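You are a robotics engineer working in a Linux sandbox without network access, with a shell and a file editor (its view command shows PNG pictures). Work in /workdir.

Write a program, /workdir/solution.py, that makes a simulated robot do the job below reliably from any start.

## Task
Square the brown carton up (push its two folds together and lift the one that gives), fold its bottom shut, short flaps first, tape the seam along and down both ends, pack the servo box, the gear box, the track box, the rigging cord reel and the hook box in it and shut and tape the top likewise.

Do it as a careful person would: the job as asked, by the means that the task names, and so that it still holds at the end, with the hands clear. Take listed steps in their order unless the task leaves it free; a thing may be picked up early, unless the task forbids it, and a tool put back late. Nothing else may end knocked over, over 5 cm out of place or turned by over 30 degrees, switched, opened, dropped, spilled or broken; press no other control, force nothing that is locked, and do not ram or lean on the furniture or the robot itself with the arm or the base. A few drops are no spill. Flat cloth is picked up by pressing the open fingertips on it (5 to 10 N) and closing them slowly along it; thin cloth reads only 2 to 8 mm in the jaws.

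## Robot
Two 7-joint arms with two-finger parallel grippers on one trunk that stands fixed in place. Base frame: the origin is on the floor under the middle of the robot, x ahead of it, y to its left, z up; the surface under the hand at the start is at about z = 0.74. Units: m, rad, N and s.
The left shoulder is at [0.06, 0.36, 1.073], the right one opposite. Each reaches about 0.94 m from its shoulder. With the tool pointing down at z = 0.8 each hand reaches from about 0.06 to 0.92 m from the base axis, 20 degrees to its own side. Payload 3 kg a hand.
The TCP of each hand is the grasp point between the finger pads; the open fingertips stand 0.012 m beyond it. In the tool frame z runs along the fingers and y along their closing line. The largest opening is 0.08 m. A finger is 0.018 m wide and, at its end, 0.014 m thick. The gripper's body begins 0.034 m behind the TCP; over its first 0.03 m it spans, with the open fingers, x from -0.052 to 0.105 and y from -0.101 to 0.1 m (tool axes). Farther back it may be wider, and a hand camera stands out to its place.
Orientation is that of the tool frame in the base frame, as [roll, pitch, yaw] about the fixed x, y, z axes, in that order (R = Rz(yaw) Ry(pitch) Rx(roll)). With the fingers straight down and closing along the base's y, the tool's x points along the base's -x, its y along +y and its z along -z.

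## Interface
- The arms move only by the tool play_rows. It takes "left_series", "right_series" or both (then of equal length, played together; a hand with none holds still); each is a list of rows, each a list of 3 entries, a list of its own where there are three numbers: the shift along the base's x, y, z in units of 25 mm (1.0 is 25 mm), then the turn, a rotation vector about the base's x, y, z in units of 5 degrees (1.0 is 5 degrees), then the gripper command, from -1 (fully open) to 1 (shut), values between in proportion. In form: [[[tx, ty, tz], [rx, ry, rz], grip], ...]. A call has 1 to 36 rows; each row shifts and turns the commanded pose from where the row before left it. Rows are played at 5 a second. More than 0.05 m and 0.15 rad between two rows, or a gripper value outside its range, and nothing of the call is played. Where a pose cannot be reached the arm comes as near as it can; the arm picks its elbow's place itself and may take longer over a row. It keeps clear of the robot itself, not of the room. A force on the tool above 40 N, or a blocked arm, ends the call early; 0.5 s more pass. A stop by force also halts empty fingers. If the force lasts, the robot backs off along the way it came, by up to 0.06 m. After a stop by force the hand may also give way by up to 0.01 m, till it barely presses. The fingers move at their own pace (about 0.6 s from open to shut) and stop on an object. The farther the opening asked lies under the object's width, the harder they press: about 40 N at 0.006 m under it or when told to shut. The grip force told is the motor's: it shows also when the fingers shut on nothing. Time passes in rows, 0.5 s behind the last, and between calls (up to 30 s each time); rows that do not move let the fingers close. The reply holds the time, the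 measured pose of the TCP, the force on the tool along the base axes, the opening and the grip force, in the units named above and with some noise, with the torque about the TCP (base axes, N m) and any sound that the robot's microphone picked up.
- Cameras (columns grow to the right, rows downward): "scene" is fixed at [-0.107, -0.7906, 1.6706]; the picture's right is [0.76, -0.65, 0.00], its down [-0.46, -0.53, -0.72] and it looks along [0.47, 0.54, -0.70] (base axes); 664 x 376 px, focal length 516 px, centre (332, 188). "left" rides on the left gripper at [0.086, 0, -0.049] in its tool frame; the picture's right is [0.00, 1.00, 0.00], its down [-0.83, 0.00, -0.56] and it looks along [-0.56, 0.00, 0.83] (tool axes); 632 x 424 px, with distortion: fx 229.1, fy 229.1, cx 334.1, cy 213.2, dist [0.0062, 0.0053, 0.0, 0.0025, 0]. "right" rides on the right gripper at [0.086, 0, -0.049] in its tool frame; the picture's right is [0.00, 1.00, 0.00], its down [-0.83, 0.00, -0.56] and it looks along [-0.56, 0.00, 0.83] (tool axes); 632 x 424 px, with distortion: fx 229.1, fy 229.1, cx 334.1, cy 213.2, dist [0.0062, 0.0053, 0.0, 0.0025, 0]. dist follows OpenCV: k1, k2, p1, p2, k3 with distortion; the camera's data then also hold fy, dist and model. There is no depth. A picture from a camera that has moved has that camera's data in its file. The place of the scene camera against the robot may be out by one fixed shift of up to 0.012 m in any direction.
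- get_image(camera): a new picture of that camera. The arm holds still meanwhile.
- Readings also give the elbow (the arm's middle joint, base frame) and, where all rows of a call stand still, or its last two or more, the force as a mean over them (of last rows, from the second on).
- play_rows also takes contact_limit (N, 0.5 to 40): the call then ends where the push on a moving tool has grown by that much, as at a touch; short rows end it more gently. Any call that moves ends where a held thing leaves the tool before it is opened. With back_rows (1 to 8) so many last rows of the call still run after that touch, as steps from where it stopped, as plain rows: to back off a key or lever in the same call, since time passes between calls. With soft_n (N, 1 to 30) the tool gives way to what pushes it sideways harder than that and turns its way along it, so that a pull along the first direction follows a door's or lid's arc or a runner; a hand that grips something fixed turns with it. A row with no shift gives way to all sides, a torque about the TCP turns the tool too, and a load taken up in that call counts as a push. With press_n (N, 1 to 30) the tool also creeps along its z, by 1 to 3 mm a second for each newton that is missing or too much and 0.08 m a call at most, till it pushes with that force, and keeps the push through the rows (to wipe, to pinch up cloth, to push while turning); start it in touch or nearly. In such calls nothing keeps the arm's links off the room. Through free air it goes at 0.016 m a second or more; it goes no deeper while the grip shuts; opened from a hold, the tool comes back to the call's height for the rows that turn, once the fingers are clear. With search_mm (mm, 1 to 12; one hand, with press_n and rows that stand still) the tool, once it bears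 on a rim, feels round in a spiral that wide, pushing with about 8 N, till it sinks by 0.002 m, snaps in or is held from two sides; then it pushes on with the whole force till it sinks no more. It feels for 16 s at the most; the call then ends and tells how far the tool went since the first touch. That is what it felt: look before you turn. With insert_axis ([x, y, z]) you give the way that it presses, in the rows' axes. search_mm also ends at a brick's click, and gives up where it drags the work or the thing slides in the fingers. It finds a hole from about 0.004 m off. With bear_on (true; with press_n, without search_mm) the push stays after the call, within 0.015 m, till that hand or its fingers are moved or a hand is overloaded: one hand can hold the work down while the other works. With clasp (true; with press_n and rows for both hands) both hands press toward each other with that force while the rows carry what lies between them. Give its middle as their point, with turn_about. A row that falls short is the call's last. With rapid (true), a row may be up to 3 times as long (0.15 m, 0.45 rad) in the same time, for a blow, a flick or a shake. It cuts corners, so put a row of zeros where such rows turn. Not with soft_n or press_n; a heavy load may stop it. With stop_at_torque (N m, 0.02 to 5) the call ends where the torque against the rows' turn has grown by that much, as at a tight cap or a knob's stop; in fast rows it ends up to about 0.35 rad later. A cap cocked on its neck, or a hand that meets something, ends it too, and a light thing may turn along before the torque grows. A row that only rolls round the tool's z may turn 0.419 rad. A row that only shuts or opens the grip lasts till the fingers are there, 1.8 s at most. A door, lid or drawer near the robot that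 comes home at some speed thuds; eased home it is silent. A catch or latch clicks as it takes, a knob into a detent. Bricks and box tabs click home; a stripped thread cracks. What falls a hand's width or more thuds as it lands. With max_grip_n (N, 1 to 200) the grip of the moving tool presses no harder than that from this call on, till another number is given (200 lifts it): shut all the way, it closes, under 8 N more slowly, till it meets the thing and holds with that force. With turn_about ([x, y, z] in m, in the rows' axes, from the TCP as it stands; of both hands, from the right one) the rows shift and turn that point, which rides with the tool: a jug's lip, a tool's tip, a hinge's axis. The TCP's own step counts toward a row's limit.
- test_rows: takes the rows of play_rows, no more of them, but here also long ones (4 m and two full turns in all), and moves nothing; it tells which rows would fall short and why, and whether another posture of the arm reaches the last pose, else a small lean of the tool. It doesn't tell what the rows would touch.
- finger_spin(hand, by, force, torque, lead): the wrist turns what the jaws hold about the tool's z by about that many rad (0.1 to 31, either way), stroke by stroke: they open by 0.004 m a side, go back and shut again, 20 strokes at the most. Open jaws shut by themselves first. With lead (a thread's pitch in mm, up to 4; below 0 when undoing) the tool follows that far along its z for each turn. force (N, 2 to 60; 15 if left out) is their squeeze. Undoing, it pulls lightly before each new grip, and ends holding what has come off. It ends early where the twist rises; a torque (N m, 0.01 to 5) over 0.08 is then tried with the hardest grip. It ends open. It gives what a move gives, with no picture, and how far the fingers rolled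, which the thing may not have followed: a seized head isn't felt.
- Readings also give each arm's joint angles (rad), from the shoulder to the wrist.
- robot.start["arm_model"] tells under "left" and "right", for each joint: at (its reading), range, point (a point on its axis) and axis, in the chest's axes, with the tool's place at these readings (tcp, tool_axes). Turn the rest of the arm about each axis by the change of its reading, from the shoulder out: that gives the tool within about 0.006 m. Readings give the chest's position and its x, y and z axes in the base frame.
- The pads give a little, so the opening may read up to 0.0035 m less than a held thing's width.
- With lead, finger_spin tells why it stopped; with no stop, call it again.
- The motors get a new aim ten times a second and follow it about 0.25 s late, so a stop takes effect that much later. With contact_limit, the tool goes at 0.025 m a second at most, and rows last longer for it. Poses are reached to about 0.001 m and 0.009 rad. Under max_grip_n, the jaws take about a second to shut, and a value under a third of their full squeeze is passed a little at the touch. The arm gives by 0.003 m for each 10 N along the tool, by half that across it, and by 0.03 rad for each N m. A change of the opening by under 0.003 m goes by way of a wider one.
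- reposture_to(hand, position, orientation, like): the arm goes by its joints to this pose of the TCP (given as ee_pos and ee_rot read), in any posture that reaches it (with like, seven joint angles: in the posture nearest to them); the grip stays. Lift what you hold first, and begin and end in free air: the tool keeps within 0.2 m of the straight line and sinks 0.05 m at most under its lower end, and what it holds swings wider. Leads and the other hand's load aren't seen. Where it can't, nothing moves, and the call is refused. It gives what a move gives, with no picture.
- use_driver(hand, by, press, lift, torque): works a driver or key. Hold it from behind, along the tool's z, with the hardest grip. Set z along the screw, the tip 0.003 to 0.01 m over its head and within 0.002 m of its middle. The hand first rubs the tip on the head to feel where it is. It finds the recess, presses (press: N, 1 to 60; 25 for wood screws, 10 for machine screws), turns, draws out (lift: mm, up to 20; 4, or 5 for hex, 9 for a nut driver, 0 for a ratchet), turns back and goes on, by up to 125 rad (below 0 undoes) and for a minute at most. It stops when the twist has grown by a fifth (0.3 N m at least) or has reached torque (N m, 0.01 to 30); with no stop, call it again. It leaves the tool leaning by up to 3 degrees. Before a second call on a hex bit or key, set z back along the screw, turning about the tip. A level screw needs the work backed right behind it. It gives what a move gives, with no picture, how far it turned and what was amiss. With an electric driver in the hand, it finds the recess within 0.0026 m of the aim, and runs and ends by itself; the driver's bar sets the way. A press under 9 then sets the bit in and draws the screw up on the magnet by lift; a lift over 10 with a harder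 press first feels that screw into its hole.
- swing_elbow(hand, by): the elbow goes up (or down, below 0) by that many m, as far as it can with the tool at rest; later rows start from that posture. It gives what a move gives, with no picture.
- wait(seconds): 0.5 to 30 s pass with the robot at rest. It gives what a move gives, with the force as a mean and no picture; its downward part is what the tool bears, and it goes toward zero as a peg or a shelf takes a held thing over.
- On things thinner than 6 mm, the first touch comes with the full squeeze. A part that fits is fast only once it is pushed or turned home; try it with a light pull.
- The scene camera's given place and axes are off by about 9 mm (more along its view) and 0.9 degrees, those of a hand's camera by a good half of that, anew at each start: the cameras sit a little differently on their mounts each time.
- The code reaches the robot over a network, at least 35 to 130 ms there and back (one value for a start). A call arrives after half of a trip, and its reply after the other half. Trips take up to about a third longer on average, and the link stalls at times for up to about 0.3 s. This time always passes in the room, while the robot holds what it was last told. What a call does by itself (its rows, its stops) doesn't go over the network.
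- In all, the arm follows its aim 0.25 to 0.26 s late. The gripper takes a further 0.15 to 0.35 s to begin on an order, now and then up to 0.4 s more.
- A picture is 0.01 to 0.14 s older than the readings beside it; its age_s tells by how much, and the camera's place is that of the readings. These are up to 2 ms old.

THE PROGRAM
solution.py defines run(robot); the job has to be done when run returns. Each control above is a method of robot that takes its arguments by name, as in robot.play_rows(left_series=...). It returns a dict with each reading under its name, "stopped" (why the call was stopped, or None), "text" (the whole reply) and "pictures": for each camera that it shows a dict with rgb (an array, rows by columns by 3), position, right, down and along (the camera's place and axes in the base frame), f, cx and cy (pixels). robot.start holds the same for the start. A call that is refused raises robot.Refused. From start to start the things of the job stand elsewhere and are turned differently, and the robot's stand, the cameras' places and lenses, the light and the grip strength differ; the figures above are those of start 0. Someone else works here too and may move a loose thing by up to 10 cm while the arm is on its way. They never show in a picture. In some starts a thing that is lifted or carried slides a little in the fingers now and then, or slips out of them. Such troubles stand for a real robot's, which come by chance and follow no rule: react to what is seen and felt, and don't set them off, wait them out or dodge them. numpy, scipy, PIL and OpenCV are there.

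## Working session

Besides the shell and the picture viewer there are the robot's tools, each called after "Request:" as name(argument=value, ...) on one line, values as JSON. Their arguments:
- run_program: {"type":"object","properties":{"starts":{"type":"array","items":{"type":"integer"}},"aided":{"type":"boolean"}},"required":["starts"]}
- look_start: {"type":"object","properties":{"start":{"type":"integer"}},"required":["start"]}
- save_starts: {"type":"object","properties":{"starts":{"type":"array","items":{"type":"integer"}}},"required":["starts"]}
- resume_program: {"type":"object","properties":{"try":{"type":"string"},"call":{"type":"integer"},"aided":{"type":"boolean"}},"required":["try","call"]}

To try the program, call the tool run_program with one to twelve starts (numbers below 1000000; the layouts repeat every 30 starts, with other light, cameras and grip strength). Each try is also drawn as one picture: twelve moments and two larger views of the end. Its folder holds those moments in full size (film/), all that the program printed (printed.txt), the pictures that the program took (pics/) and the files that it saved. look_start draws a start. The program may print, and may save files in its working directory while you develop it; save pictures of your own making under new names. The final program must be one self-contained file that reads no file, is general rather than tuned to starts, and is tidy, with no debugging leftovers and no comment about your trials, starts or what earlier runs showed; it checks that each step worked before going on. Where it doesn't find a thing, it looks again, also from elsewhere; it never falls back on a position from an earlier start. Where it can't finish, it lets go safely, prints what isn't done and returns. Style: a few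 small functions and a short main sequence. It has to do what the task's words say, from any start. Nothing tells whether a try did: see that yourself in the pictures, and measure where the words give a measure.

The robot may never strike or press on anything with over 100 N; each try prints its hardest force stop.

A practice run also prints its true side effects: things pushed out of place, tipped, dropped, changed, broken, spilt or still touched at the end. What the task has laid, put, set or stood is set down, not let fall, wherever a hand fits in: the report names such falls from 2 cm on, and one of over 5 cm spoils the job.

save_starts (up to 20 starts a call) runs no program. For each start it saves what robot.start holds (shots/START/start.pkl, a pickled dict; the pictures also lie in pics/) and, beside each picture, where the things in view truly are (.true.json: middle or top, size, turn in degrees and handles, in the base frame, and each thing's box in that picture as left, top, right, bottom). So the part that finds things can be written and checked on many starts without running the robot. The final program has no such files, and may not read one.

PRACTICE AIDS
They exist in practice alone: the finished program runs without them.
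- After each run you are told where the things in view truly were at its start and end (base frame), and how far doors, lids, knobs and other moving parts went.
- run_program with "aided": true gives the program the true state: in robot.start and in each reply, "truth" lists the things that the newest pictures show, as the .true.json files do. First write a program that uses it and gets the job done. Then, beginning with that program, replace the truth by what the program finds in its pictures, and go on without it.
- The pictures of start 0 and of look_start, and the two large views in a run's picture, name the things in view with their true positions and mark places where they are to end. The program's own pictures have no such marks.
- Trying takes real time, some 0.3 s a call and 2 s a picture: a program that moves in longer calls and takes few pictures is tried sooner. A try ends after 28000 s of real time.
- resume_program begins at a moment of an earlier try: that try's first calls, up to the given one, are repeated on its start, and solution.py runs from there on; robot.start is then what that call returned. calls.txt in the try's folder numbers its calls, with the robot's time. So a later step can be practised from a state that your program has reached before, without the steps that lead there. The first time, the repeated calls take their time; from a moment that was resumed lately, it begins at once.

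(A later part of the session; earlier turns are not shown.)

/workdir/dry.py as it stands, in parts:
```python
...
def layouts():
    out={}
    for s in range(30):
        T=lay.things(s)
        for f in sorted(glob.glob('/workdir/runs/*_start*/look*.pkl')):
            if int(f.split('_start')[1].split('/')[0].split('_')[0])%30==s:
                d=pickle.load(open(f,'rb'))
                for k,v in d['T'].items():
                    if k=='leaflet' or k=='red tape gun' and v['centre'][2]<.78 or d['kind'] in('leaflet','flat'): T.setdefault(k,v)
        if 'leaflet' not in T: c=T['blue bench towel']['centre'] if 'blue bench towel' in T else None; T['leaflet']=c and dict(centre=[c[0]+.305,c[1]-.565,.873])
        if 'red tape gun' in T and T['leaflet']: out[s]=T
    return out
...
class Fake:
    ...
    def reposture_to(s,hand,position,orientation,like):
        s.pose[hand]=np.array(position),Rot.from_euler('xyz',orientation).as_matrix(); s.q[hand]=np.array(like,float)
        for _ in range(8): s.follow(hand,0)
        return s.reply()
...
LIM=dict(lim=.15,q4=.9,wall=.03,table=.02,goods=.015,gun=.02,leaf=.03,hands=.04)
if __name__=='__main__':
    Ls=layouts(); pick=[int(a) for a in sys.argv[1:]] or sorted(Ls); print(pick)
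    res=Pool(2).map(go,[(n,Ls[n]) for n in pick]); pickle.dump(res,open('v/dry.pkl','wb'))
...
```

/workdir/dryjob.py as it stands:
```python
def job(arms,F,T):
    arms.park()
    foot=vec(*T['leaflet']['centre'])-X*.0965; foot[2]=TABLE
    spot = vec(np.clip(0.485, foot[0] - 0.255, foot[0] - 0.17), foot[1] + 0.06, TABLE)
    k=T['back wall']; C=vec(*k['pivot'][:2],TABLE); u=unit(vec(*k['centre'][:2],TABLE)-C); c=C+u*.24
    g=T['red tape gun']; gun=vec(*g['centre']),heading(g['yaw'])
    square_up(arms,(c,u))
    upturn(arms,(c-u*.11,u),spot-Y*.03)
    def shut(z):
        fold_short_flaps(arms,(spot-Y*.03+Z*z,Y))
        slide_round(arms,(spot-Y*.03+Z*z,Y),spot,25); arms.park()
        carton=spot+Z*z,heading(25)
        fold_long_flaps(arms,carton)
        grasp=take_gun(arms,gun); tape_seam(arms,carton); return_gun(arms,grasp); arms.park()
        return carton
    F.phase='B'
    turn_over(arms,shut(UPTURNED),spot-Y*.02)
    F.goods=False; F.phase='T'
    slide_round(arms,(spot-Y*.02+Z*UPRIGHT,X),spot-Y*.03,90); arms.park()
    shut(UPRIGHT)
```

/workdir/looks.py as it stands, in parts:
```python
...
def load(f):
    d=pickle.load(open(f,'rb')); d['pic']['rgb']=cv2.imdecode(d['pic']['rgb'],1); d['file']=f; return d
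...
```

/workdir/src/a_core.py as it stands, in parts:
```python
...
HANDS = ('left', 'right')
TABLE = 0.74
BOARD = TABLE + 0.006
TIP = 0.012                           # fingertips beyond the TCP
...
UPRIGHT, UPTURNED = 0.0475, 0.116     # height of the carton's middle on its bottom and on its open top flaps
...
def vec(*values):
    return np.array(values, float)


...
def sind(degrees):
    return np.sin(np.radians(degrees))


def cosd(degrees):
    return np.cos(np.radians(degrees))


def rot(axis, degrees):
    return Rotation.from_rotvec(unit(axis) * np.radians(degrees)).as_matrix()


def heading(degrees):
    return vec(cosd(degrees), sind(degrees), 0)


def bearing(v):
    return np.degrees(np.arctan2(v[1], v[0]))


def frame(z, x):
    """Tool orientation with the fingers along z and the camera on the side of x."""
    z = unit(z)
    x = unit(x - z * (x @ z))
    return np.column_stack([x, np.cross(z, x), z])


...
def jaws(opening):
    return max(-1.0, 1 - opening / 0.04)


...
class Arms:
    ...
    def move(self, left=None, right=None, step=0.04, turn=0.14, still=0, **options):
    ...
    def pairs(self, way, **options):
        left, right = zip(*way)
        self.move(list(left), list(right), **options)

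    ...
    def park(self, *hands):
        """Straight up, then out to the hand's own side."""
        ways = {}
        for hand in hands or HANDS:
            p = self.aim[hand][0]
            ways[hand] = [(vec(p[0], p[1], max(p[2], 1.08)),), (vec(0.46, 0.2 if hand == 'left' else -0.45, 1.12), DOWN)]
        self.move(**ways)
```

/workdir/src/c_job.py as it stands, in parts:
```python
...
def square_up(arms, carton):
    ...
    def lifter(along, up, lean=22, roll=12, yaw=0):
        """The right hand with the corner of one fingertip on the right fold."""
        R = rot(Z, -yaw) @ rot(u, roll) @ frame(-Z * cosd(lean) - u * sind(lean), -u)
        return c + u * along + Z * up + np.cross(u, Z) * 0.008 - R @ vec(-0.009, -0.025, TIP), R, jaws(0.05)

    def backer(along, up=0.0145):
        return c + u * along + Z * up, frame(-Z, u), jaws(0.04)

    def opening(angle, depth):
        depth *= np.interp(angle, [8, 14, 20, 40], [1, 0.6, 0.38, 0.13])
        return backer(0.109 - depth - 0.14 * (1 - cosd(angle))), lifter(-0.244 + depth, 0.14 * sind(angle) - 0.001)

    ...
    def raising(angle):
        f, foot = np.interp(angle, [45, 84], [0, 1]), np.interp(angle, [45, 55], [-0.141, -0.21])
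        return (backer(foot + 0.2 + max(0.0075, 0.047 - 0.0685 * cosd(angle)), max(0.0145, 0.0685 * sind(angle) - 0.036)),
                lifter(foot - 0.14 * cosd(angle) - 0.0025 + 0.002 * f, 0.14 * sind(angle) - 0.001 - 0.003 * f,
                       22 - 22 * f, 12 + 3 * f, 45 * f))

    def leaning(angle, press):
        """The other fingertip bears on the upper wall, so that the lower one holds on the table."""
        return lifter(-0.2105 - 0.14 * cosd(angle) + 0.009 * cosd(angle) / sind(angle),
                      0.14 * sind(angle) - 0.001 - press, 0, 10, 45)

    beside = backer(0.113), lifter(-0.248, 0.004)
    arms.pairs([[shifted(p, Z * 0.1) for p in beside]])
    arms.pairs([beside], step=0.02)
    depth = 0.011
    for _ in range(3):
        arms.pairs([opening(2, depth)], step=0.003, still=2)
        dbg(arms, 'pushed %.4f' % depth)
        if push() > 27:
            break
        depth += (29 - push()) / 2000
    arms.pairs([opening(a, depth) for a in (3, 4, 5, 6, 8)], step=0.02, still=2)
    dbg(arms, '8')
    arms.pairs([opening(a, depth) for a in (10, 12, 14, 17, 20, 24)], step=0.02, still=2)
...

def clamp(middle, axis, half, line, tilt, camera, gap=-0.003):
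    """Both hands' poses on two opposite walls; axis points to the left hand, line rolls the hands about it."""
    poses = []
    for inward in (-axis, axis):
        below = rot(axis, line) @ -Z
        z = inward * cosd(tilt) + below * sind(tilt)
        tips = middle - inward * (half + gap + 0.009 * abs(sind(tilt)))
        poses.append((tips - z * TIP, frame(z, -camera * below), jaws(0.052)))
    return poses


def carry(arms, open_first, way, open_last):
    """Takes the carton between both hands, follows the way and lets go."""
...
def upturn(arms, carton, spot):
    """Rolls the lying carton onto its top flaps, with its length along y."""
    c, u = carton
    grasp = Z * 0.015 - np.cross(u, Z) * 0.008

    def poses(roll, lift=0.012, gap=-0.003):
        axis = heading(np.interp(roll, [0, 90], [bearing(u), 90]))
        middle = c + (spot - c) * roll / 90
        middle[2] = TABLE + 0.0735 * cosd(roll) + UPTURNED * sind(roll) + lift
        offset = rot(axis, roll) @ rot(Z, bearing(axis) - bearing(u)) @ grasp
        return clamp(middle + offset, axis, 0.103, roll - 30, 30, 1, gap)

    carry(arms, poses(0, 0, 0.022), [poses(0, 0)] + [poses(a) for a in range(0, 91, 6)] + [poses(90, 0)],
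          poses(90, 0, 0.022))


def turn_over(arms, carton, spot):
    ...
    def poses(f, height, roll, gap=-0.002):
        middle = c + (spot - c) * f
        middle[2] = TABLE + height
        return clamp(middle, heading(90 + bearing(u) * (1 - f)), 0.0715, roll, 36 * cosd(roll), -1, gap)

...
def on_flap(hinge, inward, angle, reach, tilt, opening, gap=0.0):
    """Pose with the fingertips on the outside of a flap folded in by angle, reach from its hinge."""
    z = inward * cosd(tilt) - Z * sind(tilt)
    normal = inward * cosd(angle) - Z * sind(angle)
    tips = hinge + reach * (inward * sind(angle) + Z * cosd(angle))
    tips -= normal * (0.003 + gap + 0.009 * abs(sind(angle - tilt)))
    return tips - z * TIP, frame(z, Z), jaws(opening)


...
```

View /workdir/v/a.png

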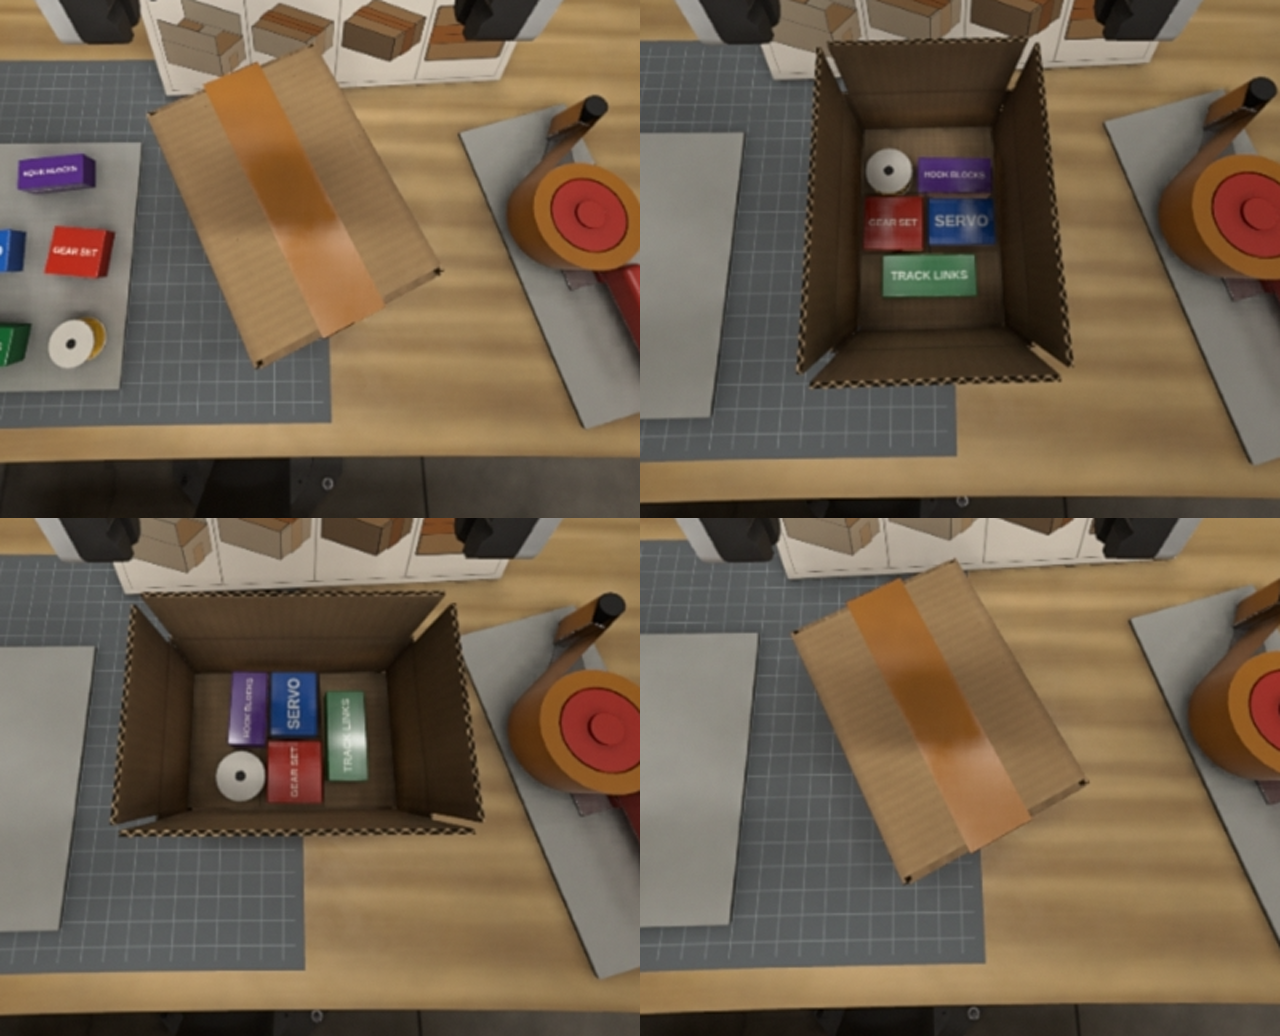

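View /workdir/v/b.png

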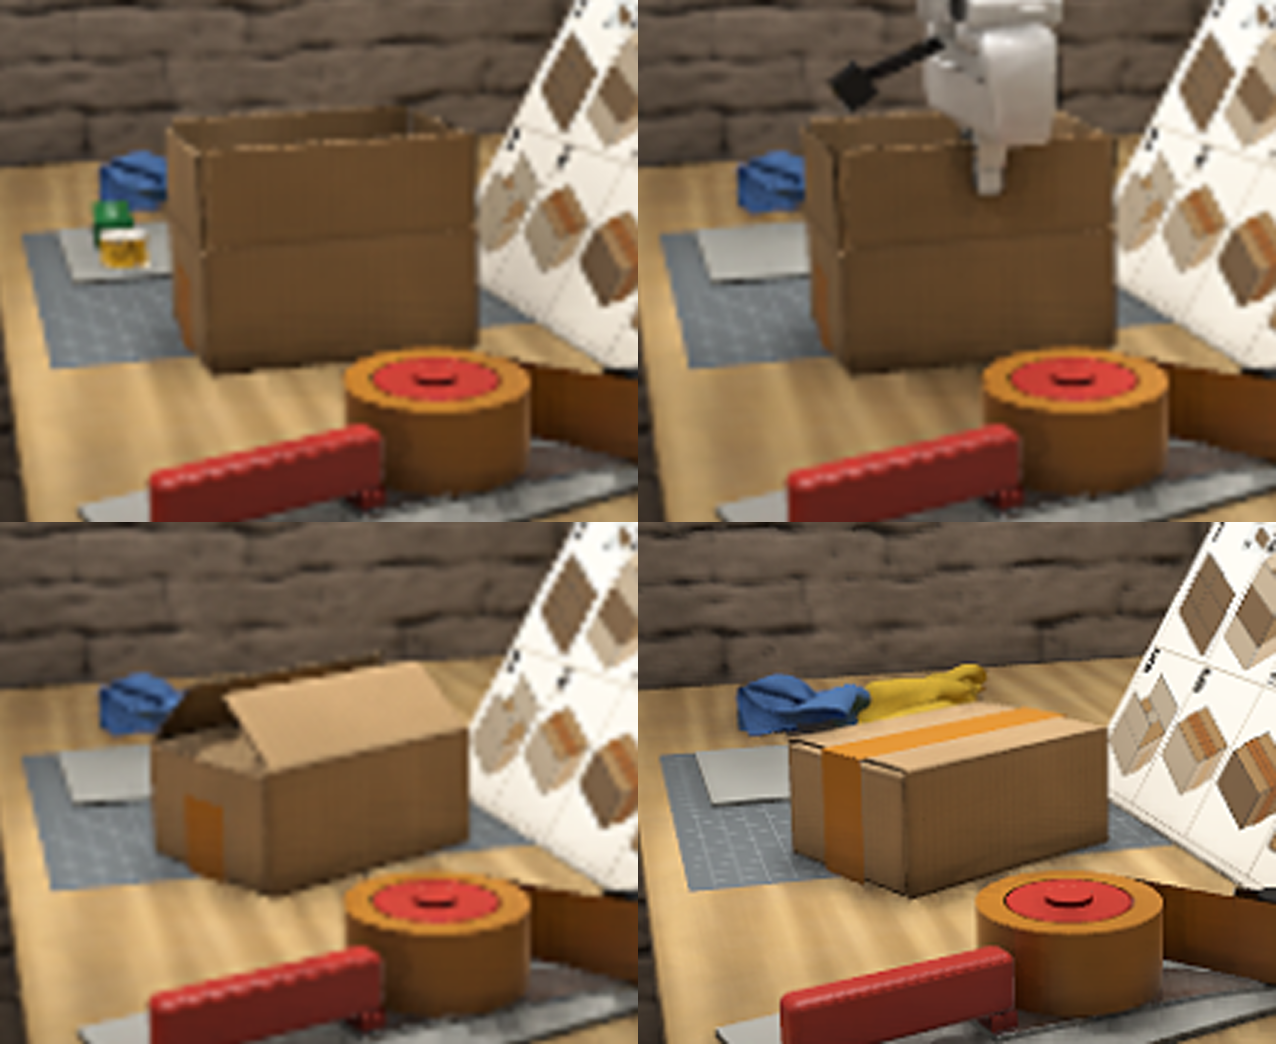

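```bash
cd /workdir; cp -r src src_v1; python3 - <<'E'
s=open('dry.py').read()
s=s.replace("""        if 'red tape gun' in T and T['leaflet']""","""        G={12:([.602,-.557,.775],6),20:([.602,-.56,.775],0),9:([.46,-.55,.775],0),24:([.47,-.47,.775],10)}
        if s in G: T.setdefault('red tape gun',dict(centre=G[s][0],yaw=G[s][1]))
        if s in(12,20): T['leaflet']=dict(centre=[.9,-.275,.873])
        if 'red tape gun' in T and T['leaflet']""")
s=s.replace("[int(a) for a in sys.argv[1:]] or sorted(Ls); print(pick)","[int(a) for a in sys.argv[1:]] or [0,9,12,20,14,17,22,24,26,28]")
open('dry.py','w').write(s)
s=open('src/a_core.py').read()
s=s.replace("vec(0.46, 0.2 if hand == 'left' else -0.45, 1.12)","vec(*PARKING[hand])").replace("TABLE = 0.74\n","PARKING = {'left': (0.57, 0.2, 1.12), 'right': (0.52, -0.45, 1.12)}\nTABLE = 0.74\n")
open('src/a_core.py','w').write(s)
s=open('src/c_job.py').read()
s=s.replace('''    def backer(along, up=0.0145):
        return c + u * along + Z * up, frame(-Z, u), jaws(0.04)
''','''    def backer(along, up=0.0025, lean=0):
        """The left hand with the edge of its fingertips behind the left fold."""
        R = frame(-Z * cosd(lean) + u * sind(lean), u)
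        return c + u * along + Z * up - R @ vec(-0.009, 0, TIP), R, jaws(0.04)
''').replace("backer(0.109 - depth","backer(0.1 - depth").replace("backer(foot + 0.2 + max(0.0075, 0.047 - 0.0685 * cosd(angle)), max(0.0145, 0.0685 * sind(angle) - 0.036))","backer(foot + 0.2 + max(-0.0015, 0.038 - 0.0685 * cosd(angle)), max(0.0025, 0.0685 * sind(angle) - 0.048))")
s=s.replace('''    beside = backer(0.113), lifter(-0.248, 0.004)
''','''    c = c - u * 0.003
    beside = backer(0.111, 0.0035, 20), lifter(-0.248, 0.004)
''').replace('''    depth = 0.011
''','''    arms.move([backer(0.103, 0.0035, 20), backer(0.101)], step=0.003)
    depth = 0.011
''')
s=s.replace('''def clamp(middle, axis, half, line, tilt, camera, gap=-0.003):''','''def clamp(middle, axis, half, line, tilt, cameras, gap=-0.003):''').replace("for inward in (-axis, axis):\n        below","for inward, camera in zip((-axis, axis), cameras):\n        below")
s=s.replace("grasp = Z * 0.015 -","grasp = Z * 0.04 -").replace("roll - 30, 30, 1, gap)","roll - 30, 45 - roll / 4, (-1, 1), gap)").replace("36 * cosd(roll), -1, gap)","36 * cosd(roll), (-1, -1), gap)")
s=s.replace("return tips - z * TIP, frame(z, Z), jaws(opening)","return tips - z * TIP, frame(z, Z * inward[1]), jaws(opening)")
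open('src/c_job.py','w').write(s)
E
python3 dry.py
```

```text
 square_up                    goods 0.015(#24) gun 0.008(#26)
 upturn                       Llim -0.913(#22) Lq4 -10.221(#22) wall -0.033(#9) Ltable -0.013(#22) goods 0.015(#26) gun -0.009(#14)
 upturn park                  Llim -1.056(#14) Lq4 -3.733(#22) wall -0.069(#9)
B fold_short_flaps            Llim -0.977(#14) wall -0.069(#9)
B fold_short_flaps park       Llim -1.112(#14) wall -0.056(#9)
B park                        Llim -1.629(#26) wall 0.014(#9)
B fold_long_flaps             Llim -1.053(#14) wall -0.039(#9)
B fold_long_flaps park        Llim -1.176(#14) wall -0.044(#9)
B tape_seam                   Llim -2.640(#14) Lq4 -29.136(#14) wall 0.005(#9) hands 0.004(#14)
B turn_over                   Llim -1.941(#22) Lq4 0.704(#14) wall -0.029(#9) gun 0.005(#28)
B turn_over park              Llim -2.504(#14) wall -0.018(#26)
T park                        Llim -1.402(#9) wall -0.072(#14)
T fold_short_flaps            Llim -1.189(#14) wall -0.063(#26)
T fold_short_flaps park       Llim -1.204(#14) wall -0.045(#20)
T fold_long_flaps             Llim -1.140(#14) wall -0.013(#20)
T fold_long_flaps park        Llim -1.253(#22) wall -0.073(#14)
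T tape_seam                   Llim -2.573(#22) Lq4 -33.543(#22) wall -0.034(#14) Rleaf 0.026(#9) hands 0.004(#14)
```

```bash
cd /workdir; cat > dshow.py <<'E'
import pickle,sys,numpy as np
np.set_printoptions(precision=2,suppress=True,linewidth=200)
n,h,key,every=int(sys.argv[1]),sys.argv[2],sys.argv[3],int(sys.argv[4])
for m,w,rows in pickle.load(open('v/dry.pkl','rb')):
    if m==n:
        for r in [r for r in rows if r[1]==h and key in r[0]][::every]: print(r[0],r[2],r[3],r[4])
E
python3 dshow.py 22 left upturn 4
```

```text
 upturn [0.57 0.17 1.11] [ 0.05 -0.04  0.3   2.02  0.01  1.16  0.21] [0.12 0.33 1.39]
 upturn [0.57 0.06 1.06] [ 0.16  0.15  0.4   1.92 -0.06  1.09 -0.07] [0.17 0.31 1.37]
 upturn [ 0.56 -0.06  1.01] [ 0.28  0.41  0.48  1.71 -0.21  1.07 -0.36] [0.24 0.27 1.33]
 upturn [ 0.56 -0.12  0.98] [ 0.31  0.46  0.5   1.82 -0.35  0.67 -0.46] [0.24 0.26 1.32]
 upturn [ 0.56 -0.12  0.96] [ 0.95  0.47 -0.34  2.05 -0.83 -0.22  0.18] [0.21 0.2  1.32]
 upturn [ 0.56 -0.12  0.86] [ 1.31  0.88 -0.71  2.04 -0.44 -0.64  0.15] [0.19 0.1  1.23]
 upturn [ 0.57 -0.13  0.86] [ 1.28  0.88 -0.68  1.99 -0.43 -0.6   0.14] [0.19 0.1  1.22]
 upturn [ 0.57 -0.14  0.86] [ 1.26  0.89 -0.65  1.96 -0.43 -0.57  0.13] [0.2  0.1  1.22]
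 upturn [ 0.57 -0.13  0.9 ] [ 0.87  0.72 -0.34  1.91 -0.87 -0.55  0.33] [0.25 0.17 1.26]
 upturn [ 0.58 -0.11  0.92] [ 0.46  0.85 -0.04  1.49 -1.7  -0.77  1.19] [0.32 0.23 1.22]
 upturn [ 0.58 -0.09  0.92] [ 0.42  1.15 -0.05  1.03 -1.78 -1.15  1.65] [0.36 0.23 1.13]
 upturn [ 0.58 -0.08  0.89] [ 0.41  1.58 -0.13  0.55 -1.63 -1.42  2.17] [0.35 0.24 0.99]
 upturn [ 0.58 -0.08  0.87] [ 0.41  1.66 -0.16  0.55 -1.57 -1.45  2.26] [0.35 0.25 0.96]
 upturn [ 0.58 -0.08  0.87] [ 0.41  1.67 -0.16  0.55 -1.57 -1.45  2.25] [0.35 0.25 0.96]
 upturn park [ 0.58 -0.06  0.9 ] [ 0.39  1.56 -0.17  0.55 -1.57 -1.51  2.22] [0.36 0.25 0.99]
 upturn park [ 0.58 -0.06  1.04] [ 0.43  1.2  -0.19  0.74 -1.58 -1.55  2.29] [0.36 0.24 1.11]
 upturn park [ 0.58 -0.01  1.09] [ 0.48  0.88 -0.32  1.13 -1.72 -1.49  2.34] [0.33 0.25 1.21]
 upturn park [0.58 0.04 1.1 ] [ 0.56  0.7  -0.49  1.29 -1.95 -1.41  2.52] [0.3  0.25 1.27]
 upturn park [0.57 0.1  1.1 ] [ 0.67  0.62 -0.65  1.31 -2.21 -1.39  2.76] [0.28 0.25 1.29]
 upturn park [0.57 0.16 1.11] [ 0.77  0.63 -0.81  1.27 -2.46 -1.43  2.98] [0.27 0.24 1.3 ]
```

```bash
cd /workdir; cat > srch.py <<'E'
import dry,sys,itertools,numpy as np
from multiprocessing import Pool
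Ls=dry.layouts(); PICK=[0,9,12,20,14,22,24,26,28]
base=''.join(open('/workdir/src/'+f).read() for f in('a_core.py','c_job.py'))
def trial(code,P):
    W={}
    for n in PICK:
        T=Ls[n]; G=dict(dbg=lambda *a:0,log=lambda *a:0,dbg_move=lambda a:0,P=P); exec(base+code,G)
        F=dry.Fake(T); F.label=lambda:'x'; a=G['Arms'](F); a.park(); F.worst={}
        foot=np.array(T['leaflet']['centre'])-[.0965,0,.133]
        k=T['back wall']; C=np.r_[k['pivot'][:2],.74]; u=np.r_[k['centre'][:2],.74]-C; u/=np.linalg.norm(u)
        G['test'](a,F,foot,(C+u*.24,u))
        for k,v in F.worst['x'].items(): W[k]=min(W.get(k,(9,0)),(v,n))
    return ' '.join('%s %.3f#%d'%(k,v,n) for k,(v,n) in W.items() if v<dry.LIM[k.lstrip('LR')]*1.5)
def go(a): return a[1],trial(*a)
def search(code,*ranges):
    for P,r in Pool(2).imap(go,[(code,P) for P in itertools.product(*ranges)]): print(P,r,flush=True)
E
cat > s1.py <<'E'
from srch import *
search('''
def upturn(arms, carton, spot):
    c, u = carton
    grasp = Z * 0.04 - np.cross(u, Z) * 0.008
    def poses(roll, lift=0.012, gap=-0.003):
        axis = heading(np.interp(roll, [0, 90], [bearing(u), 90]))
        middle = c + (spot - c) * roll / 90
        middle[2] = TABLE + 0.0735 * cosd(roll) + UPTURNED * sind(roll) + lift
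        offset = rot(axis, roll) @ rot(Z, bearing(axis) - bearing(u)) @ grasp
        return clamp(middle + offset, axis, 0.103, roll +P[1], np.interp(roll,[0,90],P[2:4]), (P[0],1), gap)
    carry(arms, poses(0, 0, 0.022), [poses(0, 0)] + [poses(a) for a in range(0, 91, 6)] + [poses(90, 0)], poses(90, 0, 0.022))
def test(arms,F,foot,flat):
    c,u=flat; spot = vec(np.clip(0.485, foot[0] - 0.255, foot[0] - 0.17), foot[1] + 0.06, TABLE)
    upturn(arms,(c-u*.113,u),spot-Y*.03)
''',(-1,),(-30,-15,0),(20,35,50,60),(15,35))
E
time python3 s1.py
```

```text
(-1, -30, 20, 15) Llim -0.283#22 Lq4 1.170#12 wall -0.102#14 Ltable 0.027#9 goods 0.006#26 Rtable 0.027#9 gun -0.008#14
(-1, -30, 20, 35) Llim -0.283#22 Lq4 1.170#12 wall -0.066#14 Ltable 0.028#9 goods 0.020#9 Lleaf 0.044#9 Rlim 0.210#26 gun -0.004#26 Rleaf 0.043#9
(-1, -30, 35, 15) Llim -1.128#22 Lq4 -1.765#22 wall -0.119#14 Ltable 0.024#22 goods 0.006#26 Rtable 0.027#26 gun -0.008#14
(-1, -30, 35, 35) Llim -0.297#26 Lq4 1.179#20 wall -0.088#14 Lleaf 0.044#0 Rlim 0.210#26 gun 0.001#14 Rleaf 0.043#9
(-1, -30, 50, 15) Llim -1.222#0 Lq4 -1.623#22 wall -0.111#14 Ltable 0.011#0 goods 0.006#26 Rtable 0.027#9 gun -0.008#14
(-1, -30, 50, 35) Llim -1.150#0 Lq4 -21.771#22 wall -0.079#14 Ltable -0.057#22 Lleaf 0.024#0 Rlim 0.210#26 gun 0.001#14 Rleaf 0.043#24
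(-1, -30, 60, 15) Llim -1.363#26 Lq4 1.178#20 wall -0.098#14 Ltable 0.017#26 goods 0.006#26 Rlim -0.325#28 Rtable 0.027#14 gun -0.008#14
(-1, -30, 60, 35) Llim -1.229#26 Lq4 0.709#0 wall -0.058#14 Lleaf 0.023#0 Rlim -0.325#28 gun 0.001#14 Rleaf 0.043#0
(-1, -15, 20, 15) Llim -0.113#22 Lq4 1.163#12 wall -0.092#14 Ltable 0.019#20 goods -0.004#9 Rlim -0.018#20 Rtable 0.019#20 gun -0.019#26
(-1, -15, 20, 35) Llim -0.113#22 Lq4 1.163#12 wall -0.057#14 Ltable 0.024#20 goods 0.006#22 Lleaf 0.043#28 Rlim -0.015#22 Rq4 1.225#12 Rtable 0.024#20 gun -0.003#14 Rleaf 0.042#28
(-1, -15, 35, 15) Llim -0.079#14 Lq4 1.168#12 wall -0.094#14 Ltable 0.019#9 goods -0.004#9 Rlim -0.019#20 Rtable 0.019#12 gun -0.019#26
(-1, -15, 35, 35) Llim -0.004#22 Lq4 1.168#12 wall -0.059#14 Ltable 0.024#9 goods 0.006#22 Lleaf 0.043#28 Rlim -0.016#22 Rq4 1.225#12 Rtable 0.024#12 gun -0.003#14 Rleaf 0.042#28
(-1, -15, 50, 15) Llim -0.034#14 Lq4 1.167#12 wall -0.088#14 Ltable 0.019#9 goods -0.004#9 Rlim -0.020#20 Rtable 0.019#12 gun -0.019#26
(-1, -15, 50, 35) Llim -0.005#26 Lq4 1.167#12 wall -0.050#14 Ltable 0.024#24 goods 0.006#22 Lleaf 0.043#0 Rlim -0.016#20 Rq4 1.225#12 Rtable 0.024#12 gun -0.003#14 Rleaf 0.042#24
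(-1, -15, 60, 15) Llim 0.044#14 Lq4 1.163#20 wall -0.077#14 Ltable 0.019#9 goods -0.004#9 Rlim -0.021#20 Rtable 0.019#9 gun -0.019#26
(-1, -15, 60, 35) Lq4 1.163#20 wall -0.032#14 Ltable 0.024#9 goods 0.006#22 Lleaf 0.043#9 Rlim -0.017#20 Rq4 1.226#12 Rtable 0.024#9 gun -0.003#14 Rleaf 0.042#9
(-1, 0, 20, 15) Llim -0.041#14 Lq4 1.157#12 wall -0.086#14 Ltable 0.018#12 goods -0.009#24 Rlim -0.275#20 Rq4 1.274#12 Rtable 0.018#12 gun -0.017#26
(-1, 0, 20, 35) Llim 0.047#22 Lq4 1.157#12 wall -0.056#14 Ltable 0.018#12 goods -0.005#20 Rlim -0.281#20 Rq4 1.066#12 Rtable 0.018#12 gun -0.014#26 Rleaf 0.038#24
(-1, 0, 35, 15) Llim 0.041#14 Lq4 1.156#12 wall -0.076#14 Ltable 0.018#0 goods -0.009#24 Rlim -0.275#20 Rq4 1.274#12 Rtable 0.018#0 gun -0.017#26
(-1, 0, 35, 35) Llim 0.181#14 Lq4 1.156#12 wall -0.039#14 Ltable 0.018#0 goods -0.005#20 Rlim -0.280#20 Rq4 1.066#12 Rtable 0.018#0 gun -0.014#26 Rleaf 0.038#9
(-1, 0, 50, 15) Llim 0.136#14 Lq4 1.151#12 wall -0.063#14 Ltable 0.018#20 goods -0.009#24 Rlim -0.275#20 Rq4 1.275#12 Rtable 0.018#20 gun -0.017#26
(-1, 0, 50, 35) Lq4 1.138#12 wall -0.020#14 Ltable 0.018#20 goods -0.005#20 Rlim -0.280#20 Rq4 1.067#12 Rtable 0.018#20 gun -0.014#26 Rleaf 0.038#9
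(-1, 0, 60, 15) Llim 0.213#14 Lq4 1.145#12 wall -0.051#14 Ltable 0.018#0 goods -0.009#24 Rlim -0.275#20 Rq4 1.275#12 Rtable 0.018#0 gun -0.017#26
(-1, 0, 60, 35) Lq4 1.044#12 wall -0.005#14 Ltable 0.018#0 goods -0.005#20 Rlim -0.280#20 Rq4 1.068#12 Rtable 0.018#0 gun -0.014#26 Rleaf 0.038#0
real	1m30.361s
user	2m55.817s
sys	0m0.381s
```

```bash
cd /workdir; cat > s1.py <<'E'
from srch import *
search('''
def upturn(arms, carton, spot):
    c, u = carton
    grasp = Z * 0.035 - np.cross(u, Z) * 0.012
    def poses(roll, lift=0.012, gap=-0.003):
        axis = heading(np.interp(roll, [0, 90], [bearing(u), 90]))
        middle = c + (spot - c) * roll / 90
        middle[2] = TABLE + 0.0735 * cosd(roll) + UPTURNED * sind(roll) + lift
        offset = rot(axis, roll) @ rot(Z, bearing(axis) - bearing(u)) @ grasp
        return clamp(middle + offset, axis, 0.103, roll +P[1], np.interp(roll,[0,90],P[2:4]), (P[0],1), gap)
    carry(arms, poses(0, 0, 0.022), [poses(0, 0)] + [poses(a) for a in range(0, 91, 6)] + [poses(90, 0)], poses(90, 0, 0.022))
def test(arms,F,foot,flat):
    c,u=flat; spot = vec(np.clip(0.485, foot[0] - 0.255, foot[0] - 0.17), foot[1] + 0.06, TABLE)
    F.reposture_to('left',PARKING['left'],(np.pi,0,np.pi),[P[4],0,.3-P[4],2,0,1.2,.3])
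    upturn(arms,(c-u*.113,u),spot-Y*.015)
''',(-1,1),(-30,),(25,35),(35,),(.7,1.2,1.7))
E
time python3 s1.py
```

```text
(-1, -30, 25, 35, 0.7) Llim -0.237#22 Lq4 1.211#20 wall -0.022#14 Ltable 0.030#26 goods 0.019#9 Rlim 0.202#26 gun -0.001#26
(-1, -30, 25, 35, 1.2) Llim 0.056#22 Lq4 -0.525#14 Ltable 0.030#26 goods 0.019#9 Rlim 0.202#26 gun -0.001#26
(-1, -30, 25, 35, 1.7) Llim -1.151#22 Lq4 -18.441#22 wall -0.106#9 Ltable -0.037#22 goods 0.019#9 Rlim 0.202#26 gun -0.001#26
(-1, -30, 35, 35, 0.7) Llim -0.189#22 Lq4 1.215#20 wall -0.051#14 goods 0.021#20 Rlim 0.202#26 gun 0.004#26
(-1, -30, 35, 35, 1.2) Llim -0.230#22 Lq4 1.209#20 wall 0.014#14 goods 0.021#20 Rlim 0.202#26 gun 0.004#26
(-1, -30, 35, 35, 1.7) Llim -1.385#26 Lq4 -18.441#22 wall -0.103#9 Ltable -0.037#22 goods 0.021#20 Rlim 0.202#26 gun 0.004#26
(1, -30, 25, 35, 0.7) Llim -0.234#22 Lq4 1.209#20 goods 0.021#20 Rlim 0.202#26 gun -0.001#26
(1, -30, 25, 35, 1.2) Llim -0.108#20 Lq4 1.193#20 goods 0.021#20 Rlim 0.202#26 gun -0.001#26
(1, -30, 25, 35, 1.7) Llim -0.589#20 Lq4 1.184#20 wall -0.126#20 goods 0.021#20 Rlim 0.202#26 gun -0.001#26
(1, -30, 35, 35, 0.7) Llim -0.320#22 Lq4 1.213#20 wall 0.010#14 goods 0.021#20 Rlim 0.202#26 gun 0.004#26
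(1, -30, 35, 35, 1.2) Llim -0.119#0 Lq4 0.765#14 goods 0.021#20 Rlim 0.202#26 gun 0.004#26
(1, -30, 35, 35, 1.7) Llim -0.623#20 Lq4 1.189#20 wall -0.130#20 goods 0.021#20 Rlim 0.202#26 gun 0.004#26
real	0m53.017s
user	1m37.877s
sys	0m0.313s
```

```bash
cd /workdir; cat > s1.py <<'E'
from srch import *
search('''
def upturn(arms, carton, spot):
    c, u = carton
    grasp = Z * 0.04 - np.cross(u, Z) * 0.012
    def poses(roll, lift=0.012, gap=-0.003, back=0):
        axis = heading(np.interp(roll, [0, 90], [bearing(u), 90]))
        middle = c + (spot - c) * roll / 90
        middle[2] = TABLE + 0.0735 * cosd(roll) + UPTURNED * sind(roll) + lift
        offset = rot(axis, roll) @ rot(Z, bearing(axis) - bearing(u)) @ grasp
        return clamp(middle + offset, axis, 0.103, roll +P[1]+back, np.interp(roll,[0,90],P[2:4]), (P[0],1), gap)[0],clamp(middle + offset, axis, 0.103, roll +P[1], np.interp(roll,[0,90],(50,35)), (P[0],1), gap)[1]
    arms.pairs([poses(0,.15,.03,P[5]),poses(0,.1,.022),poses(0, 0, 0.022),poses(0, 0)] + [poses(a) for a in range(0, 91, 6)] + [poses(90, 0), poses(90, 0, 0.022)]); arms.park()
def test(arms,F,foot,flat):
    c,u=flat; spot = vec(np.clip(0.485, foot[0] - 0.255, foot[0] - 0.17), foot[1] + 0.06, TABLE)
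    F.reposture_to('left',PARKING['left'],(np.pi,0,np.pi),[P[4],0,.3-P[4],2,0,1.2,.3])
    upturn(arms,(c-u*.113,u),spot-Y*.015)
''',(1,),(-30,),(10,22),(35,),(.1,.7,1.2),(60,90))
E
time python3 s1.py
```

```text
(1, -30, 10, 35, 0.1, 60) Llim -0.144#12 Lq4 1.275#20 goods 0.022#22 Rlim 0.209#26 gun 0.016#14
(1, -30, 10, 35, 0.1, 90) Llim -0.142#12 Lq4 1.274#20 goods 0.022#22 Rlim 0.209#26 gun 0.016#14
(1, -30, 10, 35, 0.7, 60) Llim -0.107#12 Lq4 1.259#20 goods 0.022#22 Rlim 0.209#26 gun 0.016#14
(1, -30, 10, 35, 0.7, 90) Llim -0.108#12 Lq4 1.259#20 goods 0.022#22 Rlim 0.209#26 gun 0.016#14
(1, -30, 10, 35, 1.2, 60) Llim -0.091#12 Lq4 1.247#20 goods 0.022#22 Rlim 0.209#26 gun 0.016#14
(1, -30, 10, 35, 1.2, 90) Llim -0.092#12 Lq4 1.248#20 goods 0.022#22 Rlim 0.209#26 gun 0.016#14
(1, -30, 22, 35, 0.1, 60) Llim -0.147#12 Lq4 1.276#20 goods 0.022#22 Rlim 0.209#26 gun 0.016#14
(1, -30, 22, 35, 0.1, 90) Llim -0.146#12 Lq4 1.221#12 goods 0.022#22 Rlim 0.209#26 gun 0.016#14
(1, -30, 22, 35, 0.7, 60) Llim -0.109#12 Lq4 1.260#20 goods 0.022#22 Rlim 0.209#26 gun 0.016#14
(1, -30, 22, 35, 0.7, 90) Llim -0.110#12 Lq4 1.195#12 goods 0.022#22 Rlim 0.209#26 gun 0.016#14
(1, -30, 22, 35, 1.2, 60) Llim -0.091#12 Lq4 1.248#20 goods 0.022#22 Rlim 0.209#26 gun 0.016#14
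(1, -30, 22, 35, 1.2, 90) Llim -0.093#12 Lq4 1.178#12 goods 0.022#22 Rlim 0.209#26 gun 0.016#14
real	0m44.064s
user	1m22.849s
sys	0m0.345s
```

```bash
cd /workdir; cat >> srch.py <<'E'
def show(code,P,n,hand,every=4):
    np.set_printoptions(precision=2,suppress=True,linewidth=200)
    T=Ls[n]; G=dict(dbg=lambda *a:0,log=lambda *a:0,dbg_move=lambda a:0,P=P); exec(base+code,G)
    F=dry.Fake(T); F.label=lambda:'x'; a=G['Arms'](F); a.park(); F.rows=[]
    foot=np.array(T['leaflet']['centre'])-[.0965,0,.133]
    k=T['back wall']; C=np.r_[k['pivot'][:2],.74]; u=np.r_[k['centre'][:2],.74]-C; u/=np.linalg.norm(u)
    G['test'](a,F,foot,(C+u*.24,u))
    for r in [r for r in F.rows if r[1]==hand][::every]: print(r[2],r[3],r[4])
E
sed -i "s/^search('''/code=('''/; s/^''',(1,).*/''')/" s1.py; cat >> s1.py <<'E'
show(code,(1,-30,22,35,.1,60),12,'left',3)
E
python3 s1.py
```

```text
[0.57 0.18 1.11] [0.11 0.   0.21 1.94 0.06 1.27 0.4 ] [0.14 0.33 1.39]
[0.58 0.11 1.09] [0.14 0.22 0.24 1.72 0.24 1.44 0.73] [0.2  0.32 1.36]
[0.58 0.03 1.07] [0.17 0.41 0.26 1.57 0.46 1.5  1.04] [0.25 0.31 1.33]
[ 0.59 -0.04  1.04] [0.19 0.54 0.29 1.51 0.71 1.43 1.31] [0.28 0.29 1.3 ]
[ 0.6  -0.11  1.02] [0.22 0.64 0.34 1.51 0.98 1.25 1.52] [0.3  0.28 1.28]
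[ 0.6  -0.16  1.  ] [0.25 0.69 0.4  1.55 1.19 1.03 1.48] [0.3  0.26 1.27]
[ 0.6  -0.16  0.98] [0.25 0.66 0.45 1.65 1.3  0.83 1.01] [0.3  0.26 1.28]
[ 0.6  -0.16  0.96] [0.22 0.66 0.52 1.72 1.5  0.67 0.46] [0.3  0.27 1.28]
[ 0.6  -0.16  0.89] [0.22 0.81 0.53 1.68 1.63 0.63 0.12] [0.32 0.26 1.24]
[ 0.59 -0.19  0.87] [0.27 0.89 0.53 1.6  1.64 0.6  0.1 ] [0.33 0.24 1.22]
[ 0.59 -0.17  0.9 ] [0.29 0.78 0.48 1.64 1.45 0.63 0.64] [0.31 0.25 1.25]
[ 0.6  -0.16  0.92] [0.3  0.73 0.41 1.64 1.27 0.75 1.11] [0.31 0.25 1.26]
[ 0.6  -0.15  0.93] [0.3  0.75 0.35 1.58 1.16 0.92 1.49] [0.31 0.25 1.25]
[ 0.6  -0.13  0.91] [0.28 0.82 0.32 1.5  1.1  1.11 1.78] [0.33 0.26 1.23]
[ 0.59 -0.12  0.88] [0.25 0.95 0.31 1.41 1.09 1.29 2.01] [0.35 0.26 1.19]
[ 0.59 -0.09  0.91] [0.2  0.87 0.31 1.48 1.08 1.32 2.  ] [0.34 0.28 1.22]
[ 0.59 -0.09  1.01] [0.18 0.69 0.33 1.52 1.09 1.38 2.13] [0.31 0.29 1.27]
[ 0.59 -0.07  1.08] [0.15 0.61 0.33 1.45 1.01 1.51 2.15] [0.3  0.3  1.29]
[ 0.59 -0.02  1.09] [0.14 0.63 0.31 1.32 0.76 1.72 1.89] [0.3  0.3  1.28]
[0.58 0.03 1.1 ] [0.14 0.58 0.3  1.28 0.52 1.82 1.56] [0.29 0.3  1.29]
[0.58 0.08 1.1 ] [0.13 0.44 0.29 1.4  0.29 1.78 1.18] [0.26 0.31 1.33]
[0.58 0.13 1.11] [0.09 0.23 0.29 1.64 0.12 1.58 0.8 ] [0.21 0.32 1.36]
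[0.57 0.18 1.12] [0.05 0.   0.28 1.93 0.03 1.3  0.42] [0.14 0.33 1.39]
```

```bash
cd /workdir; sed -i '$d' s1.py; sed -i 's/(50,35)), (P\[0\],1)/(50,35)), (1,1)/' s1.py; cat >> s1.py <<'E'
search(code,(-1,),(-30,),(15,22,30),(35,),(.1,),(45,70))
E
python3 s1.py
```

```text
(-1, -30, 15, 35, 0.1, 45) Llim 0.113#0 Ltable 0.021#28 goods 0.022#22 Rlim 0.209#26 gun 0.016#14
(-1, -30, 15, 35, 0.1, 70) Llim 0.090#0 Ltable 0.021#24 goods 0.022#22 Rlim 0.209#26 gun 0.016#14
(-1, -30, 22, 35, 0.1, 45) Llim 0.091#0 goods 0.020#9 Rlim 0.209#26 gun 0.016#14
(-1, -30, 22, 35, 0.1, 70) Llim 0.062#0 goods 0.020#9 Rlim 0.209#26 gun 0.016#14
(-1, -30, 30, 35, 0.1, 45) Llim -0.013#22 goods 0.022#22 Rlim 0.209#26 gun 0.016#14
(-1, -30, 30, 35, 0.1, 70) Llim -0.008#22 goods 0.022#22 Rlim 0.209#26 gun 0.016#14
```

```bash
cd /workdir; sed -i '$d' s1.py; cat >> s1.py <<'E'
show(code,(-1,-30,22,35,.1,45),0,'left',4)
print()
show(code,(-1,-30,22,35,.1,45),22,'left',4)
E
python3 s1.py
```

```text
[0.56 0.18 1.11] [ 0.12 -0.14  0.2   2.14  0.1   1.05  0.19] [0.1  0.34 1.4 ]
[0.5  0.09 1.07] [ 0.34 -0.25  0.16  2.47  0.65  0.58 -0.45] [0.06 0.35 1.4 ]
[0.45 0.01 1.04] [ 0.65 -0.17  0.04  2.51  1.6   0.51 -1.56] [0.08 0.34 1.4 ]
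[ 0.41 -0.05  1.  ] [ 0.68 -0.03  0.06  2.5   2.05  0.76 -2.36] [0.11 0.31 1.39]
[ 0.41 -0.06  0.97] [ 0.71  0.04  0.1   2.51  2.46  0.71 -3.18] [0.13 0.29 1.39]
[ 0.41 -0.06  0.86] [ 0.7   0.34  0.08  2.48  2.63  0.94 -3.55] [0.2  0.24 1.34]
[ 0.43 -0.07  0.89] [ 0.67  0.28  0.11  2.39  2.43  0.77 -3.18] [0.18 0.25 1.35]
[ 0.46 -0.05  0.92] [ 0.55  0.25  0.1   2.32  1.89  0.78 -2.41] [0.19 0.27 1.36]
[ 0.5  -0.04  0.92] [ 0.46  0.35  0.05  2.17  1.49  1.03 -1.85] [0.22 0.27 1.34]
[ 0.52 -0.02  0.9 ] [ 0.37  0.59  0.02  1.92  1.28  1.35 -1.46] [0.29 0.27 1.29]
[0.53 0.01 0.91] [ 0.31  0.6   0.01  1.89  1.21  1.47 -1.37] [0.29 0.28 1.29]
[0.53 0.01 1.05] [ 0.29  0.34  0.02  1.92  1.19  1.56 -1.17] [0.24 0.31 1.34]
[0.54 0.04 1.09] [ 0.3   0.16 -0.01  1.99  1.07  1.41 -0.92] [0.19 0.32 1.37]
[0.55 0.09 1.1 ] [ 0.32  0.03 -0.03  2.06  0.84  1.22 -0.6 ] [0.15 0.33 1.39]
[0.56 0.13 1.11] [ 0.32 -0.05 -0.02  2.09  0.52  1.12 -0.24] [0.12 0.34 1.39]
[0.57 0.18 1.12] [ 0.29 -0.08  0.01  2.06  0.17  1.14  0.13] [0.11 0.34 1.39]

[0.57 0.17 1.11] [ 0.12 -0.1   0.21  2.11  0.09  1.03  0.21] [0.11 0.34 1.4 ]
[0.57 0.06 1.07] [ 0.28 -0.05  0.25  2.29  0.6   0.45 -0.37] [0.12 0.32 1.39]
[ 0.56 -0.05  1.03] [ 0.34  0.2   0.37  2.1   1.75  0.36 -1.7 ] [0.18 0.29 1.37]
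[ 0.56 -0.11  0.99] [ 0.41  0.37  0.34  1.98  2.21  0.47 -2.56] [0.22 0.26 1.34]
[ 0.56 -0.12  0.96] [ 0.6   0.42  0.15  1.98  2.7   0.51 -3.44] [0.22 0.23 1.33]
[ 0.57 -0.14  0.86] [ 0.65  0.67  0.1   1.86  2.77  0.63 -3.54] [0.26 0.2  1.27]
[ 0.57 -0.12  0.9 ] [ 0.5   0.56  0.24  1.89  2.31  0.5  -2.93] [0.26 0.23 1.3 ]
[ 0.58 -0.1   0.93] [ 0.35  0.52  0.3   1.92  1.68  0.65 -2.11] [0.26 0.26 1.31]
[ 0.58 -0.08  0.92] [ 0.28  0.61  0.25  1.81  1.32  0.99 -1.59] [0.29 0.27 1.29]
[ 0.58 -0.07  0.88] [ 0.23  0.84  0.22  1.56  1.13  1.35 -1.22] [0.34 0.28 1.22]
[ 0.58 -0.04  0.94] [ 0.18  0.71  0.23  1.64  1.12  1.41 -1.18] [0.32 0.29 1.26]
[ 0.58 -0.04  1.08] [ 0.15  0.5   0.26  1.64  1.13  1.5  -0.99] [0.28 0.31 1.31]
[0.58 0.02 1.09] [ 0.17  0.27  0.18  1.83  0.99  1.32 -0.77] [0.22 0.32 1.36]
[0.58 0.07 1.1 ] [ 0.19  0.1   0.13  1.95  0.75  1.18 -0.47] [0.17 0.33 1.38]
[0.57 0.13 1.11] [ 0.2  -0.01  0.11  2.02  0.43  1.12 -0.13] [0.14 0.34 1.39]
[0.57 0.19 1.12] [ 0.18 -0.07  0.12  2.03  0.09  1.16  0.22] [0.12 0.34 1.39]
```

```bash
cd /workdir; sed -i '/^show\|^print()/d' s1.py; sed -i 's/(50,35)), (1,1)/(P[6],35)), (1,P[7])/' s1.py; cat >> s1.py <<'E'
search(code,(-1,),(-24,),(15,),(35,),(.1,),(45,),(45,55),(-1,1))
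search(code,(-1,1),(-24,-20),(20,),(30,),(.1,),(30,),(50,),(-1,))
E
python3 s1.py
```

```text
(-1, -24, 15, 35, 0.1, 45, 45, -1) Llim 0.225#22 Lq4 1.346#20 Ltable 0.019#9 goods 0.014#20 Rlim -0.004#28 gun 0.010#14 Rleaf 0.044#9
(-1, -24, 15, 35, 0.1, 45, 45, 1) Llim 0.225#22 Lq4 1.346#20 Ltable 0.019#0 goods 0.014#20 Rlim 0.128#26 Rq4 1.333#12 gun 0.014#14 Rleaf 0.044#9
(-1, -24, 15, 35, 0.1, 45, 55, -1) Llim 0.225#22 Lq4 1.346#20 Ltable 0.019#0 goods 0.014#20 Rlim -0.082#28 gun 0.014#14 Rleaf 0.044#28
(-1, -24, 15, 35, 0.1, 45, 55, 1) Llim 0.225#22 Lq4 1.346#20 Ltable 0.019#0 goods 0.014#20 Rlim 0.126#26 Rq4 1.334#12 gun 0.014#14 Rleaf 0.044#0
(-1, -24, 20, 30, 0.1, 30, 50, -1) Llim 0.183#22 Ltable 0.026#14 goods 0.011#20 Rlim -0.058#28 gun 0.014#14 Rleaf 0.044#9
(-1, -20, 20, 30, 0.1, 30, 50, -1) Ltable 0.026#22 goods 0.009#20 Rlim 0.051#28 gun 0.011#14 Rleaf 0.043#9
(1, -24, 20, 30, 0.1, 30, 50, -1) Llim -0.179#20 Lq4 1.267#12 goods 0.011#20 Rlim -0.058#28 gun 0.014#14 Rleaf 0.044#0
(1, -20, 20, 30, 0.1, 30, 50, -1) Llim -0.232#20 Lq4 1.219#12 Ltable 0.030#14 goods 0.009#20 Rlim 0.050#28 gun 0.011#14 Rleaf 0.043#24
```

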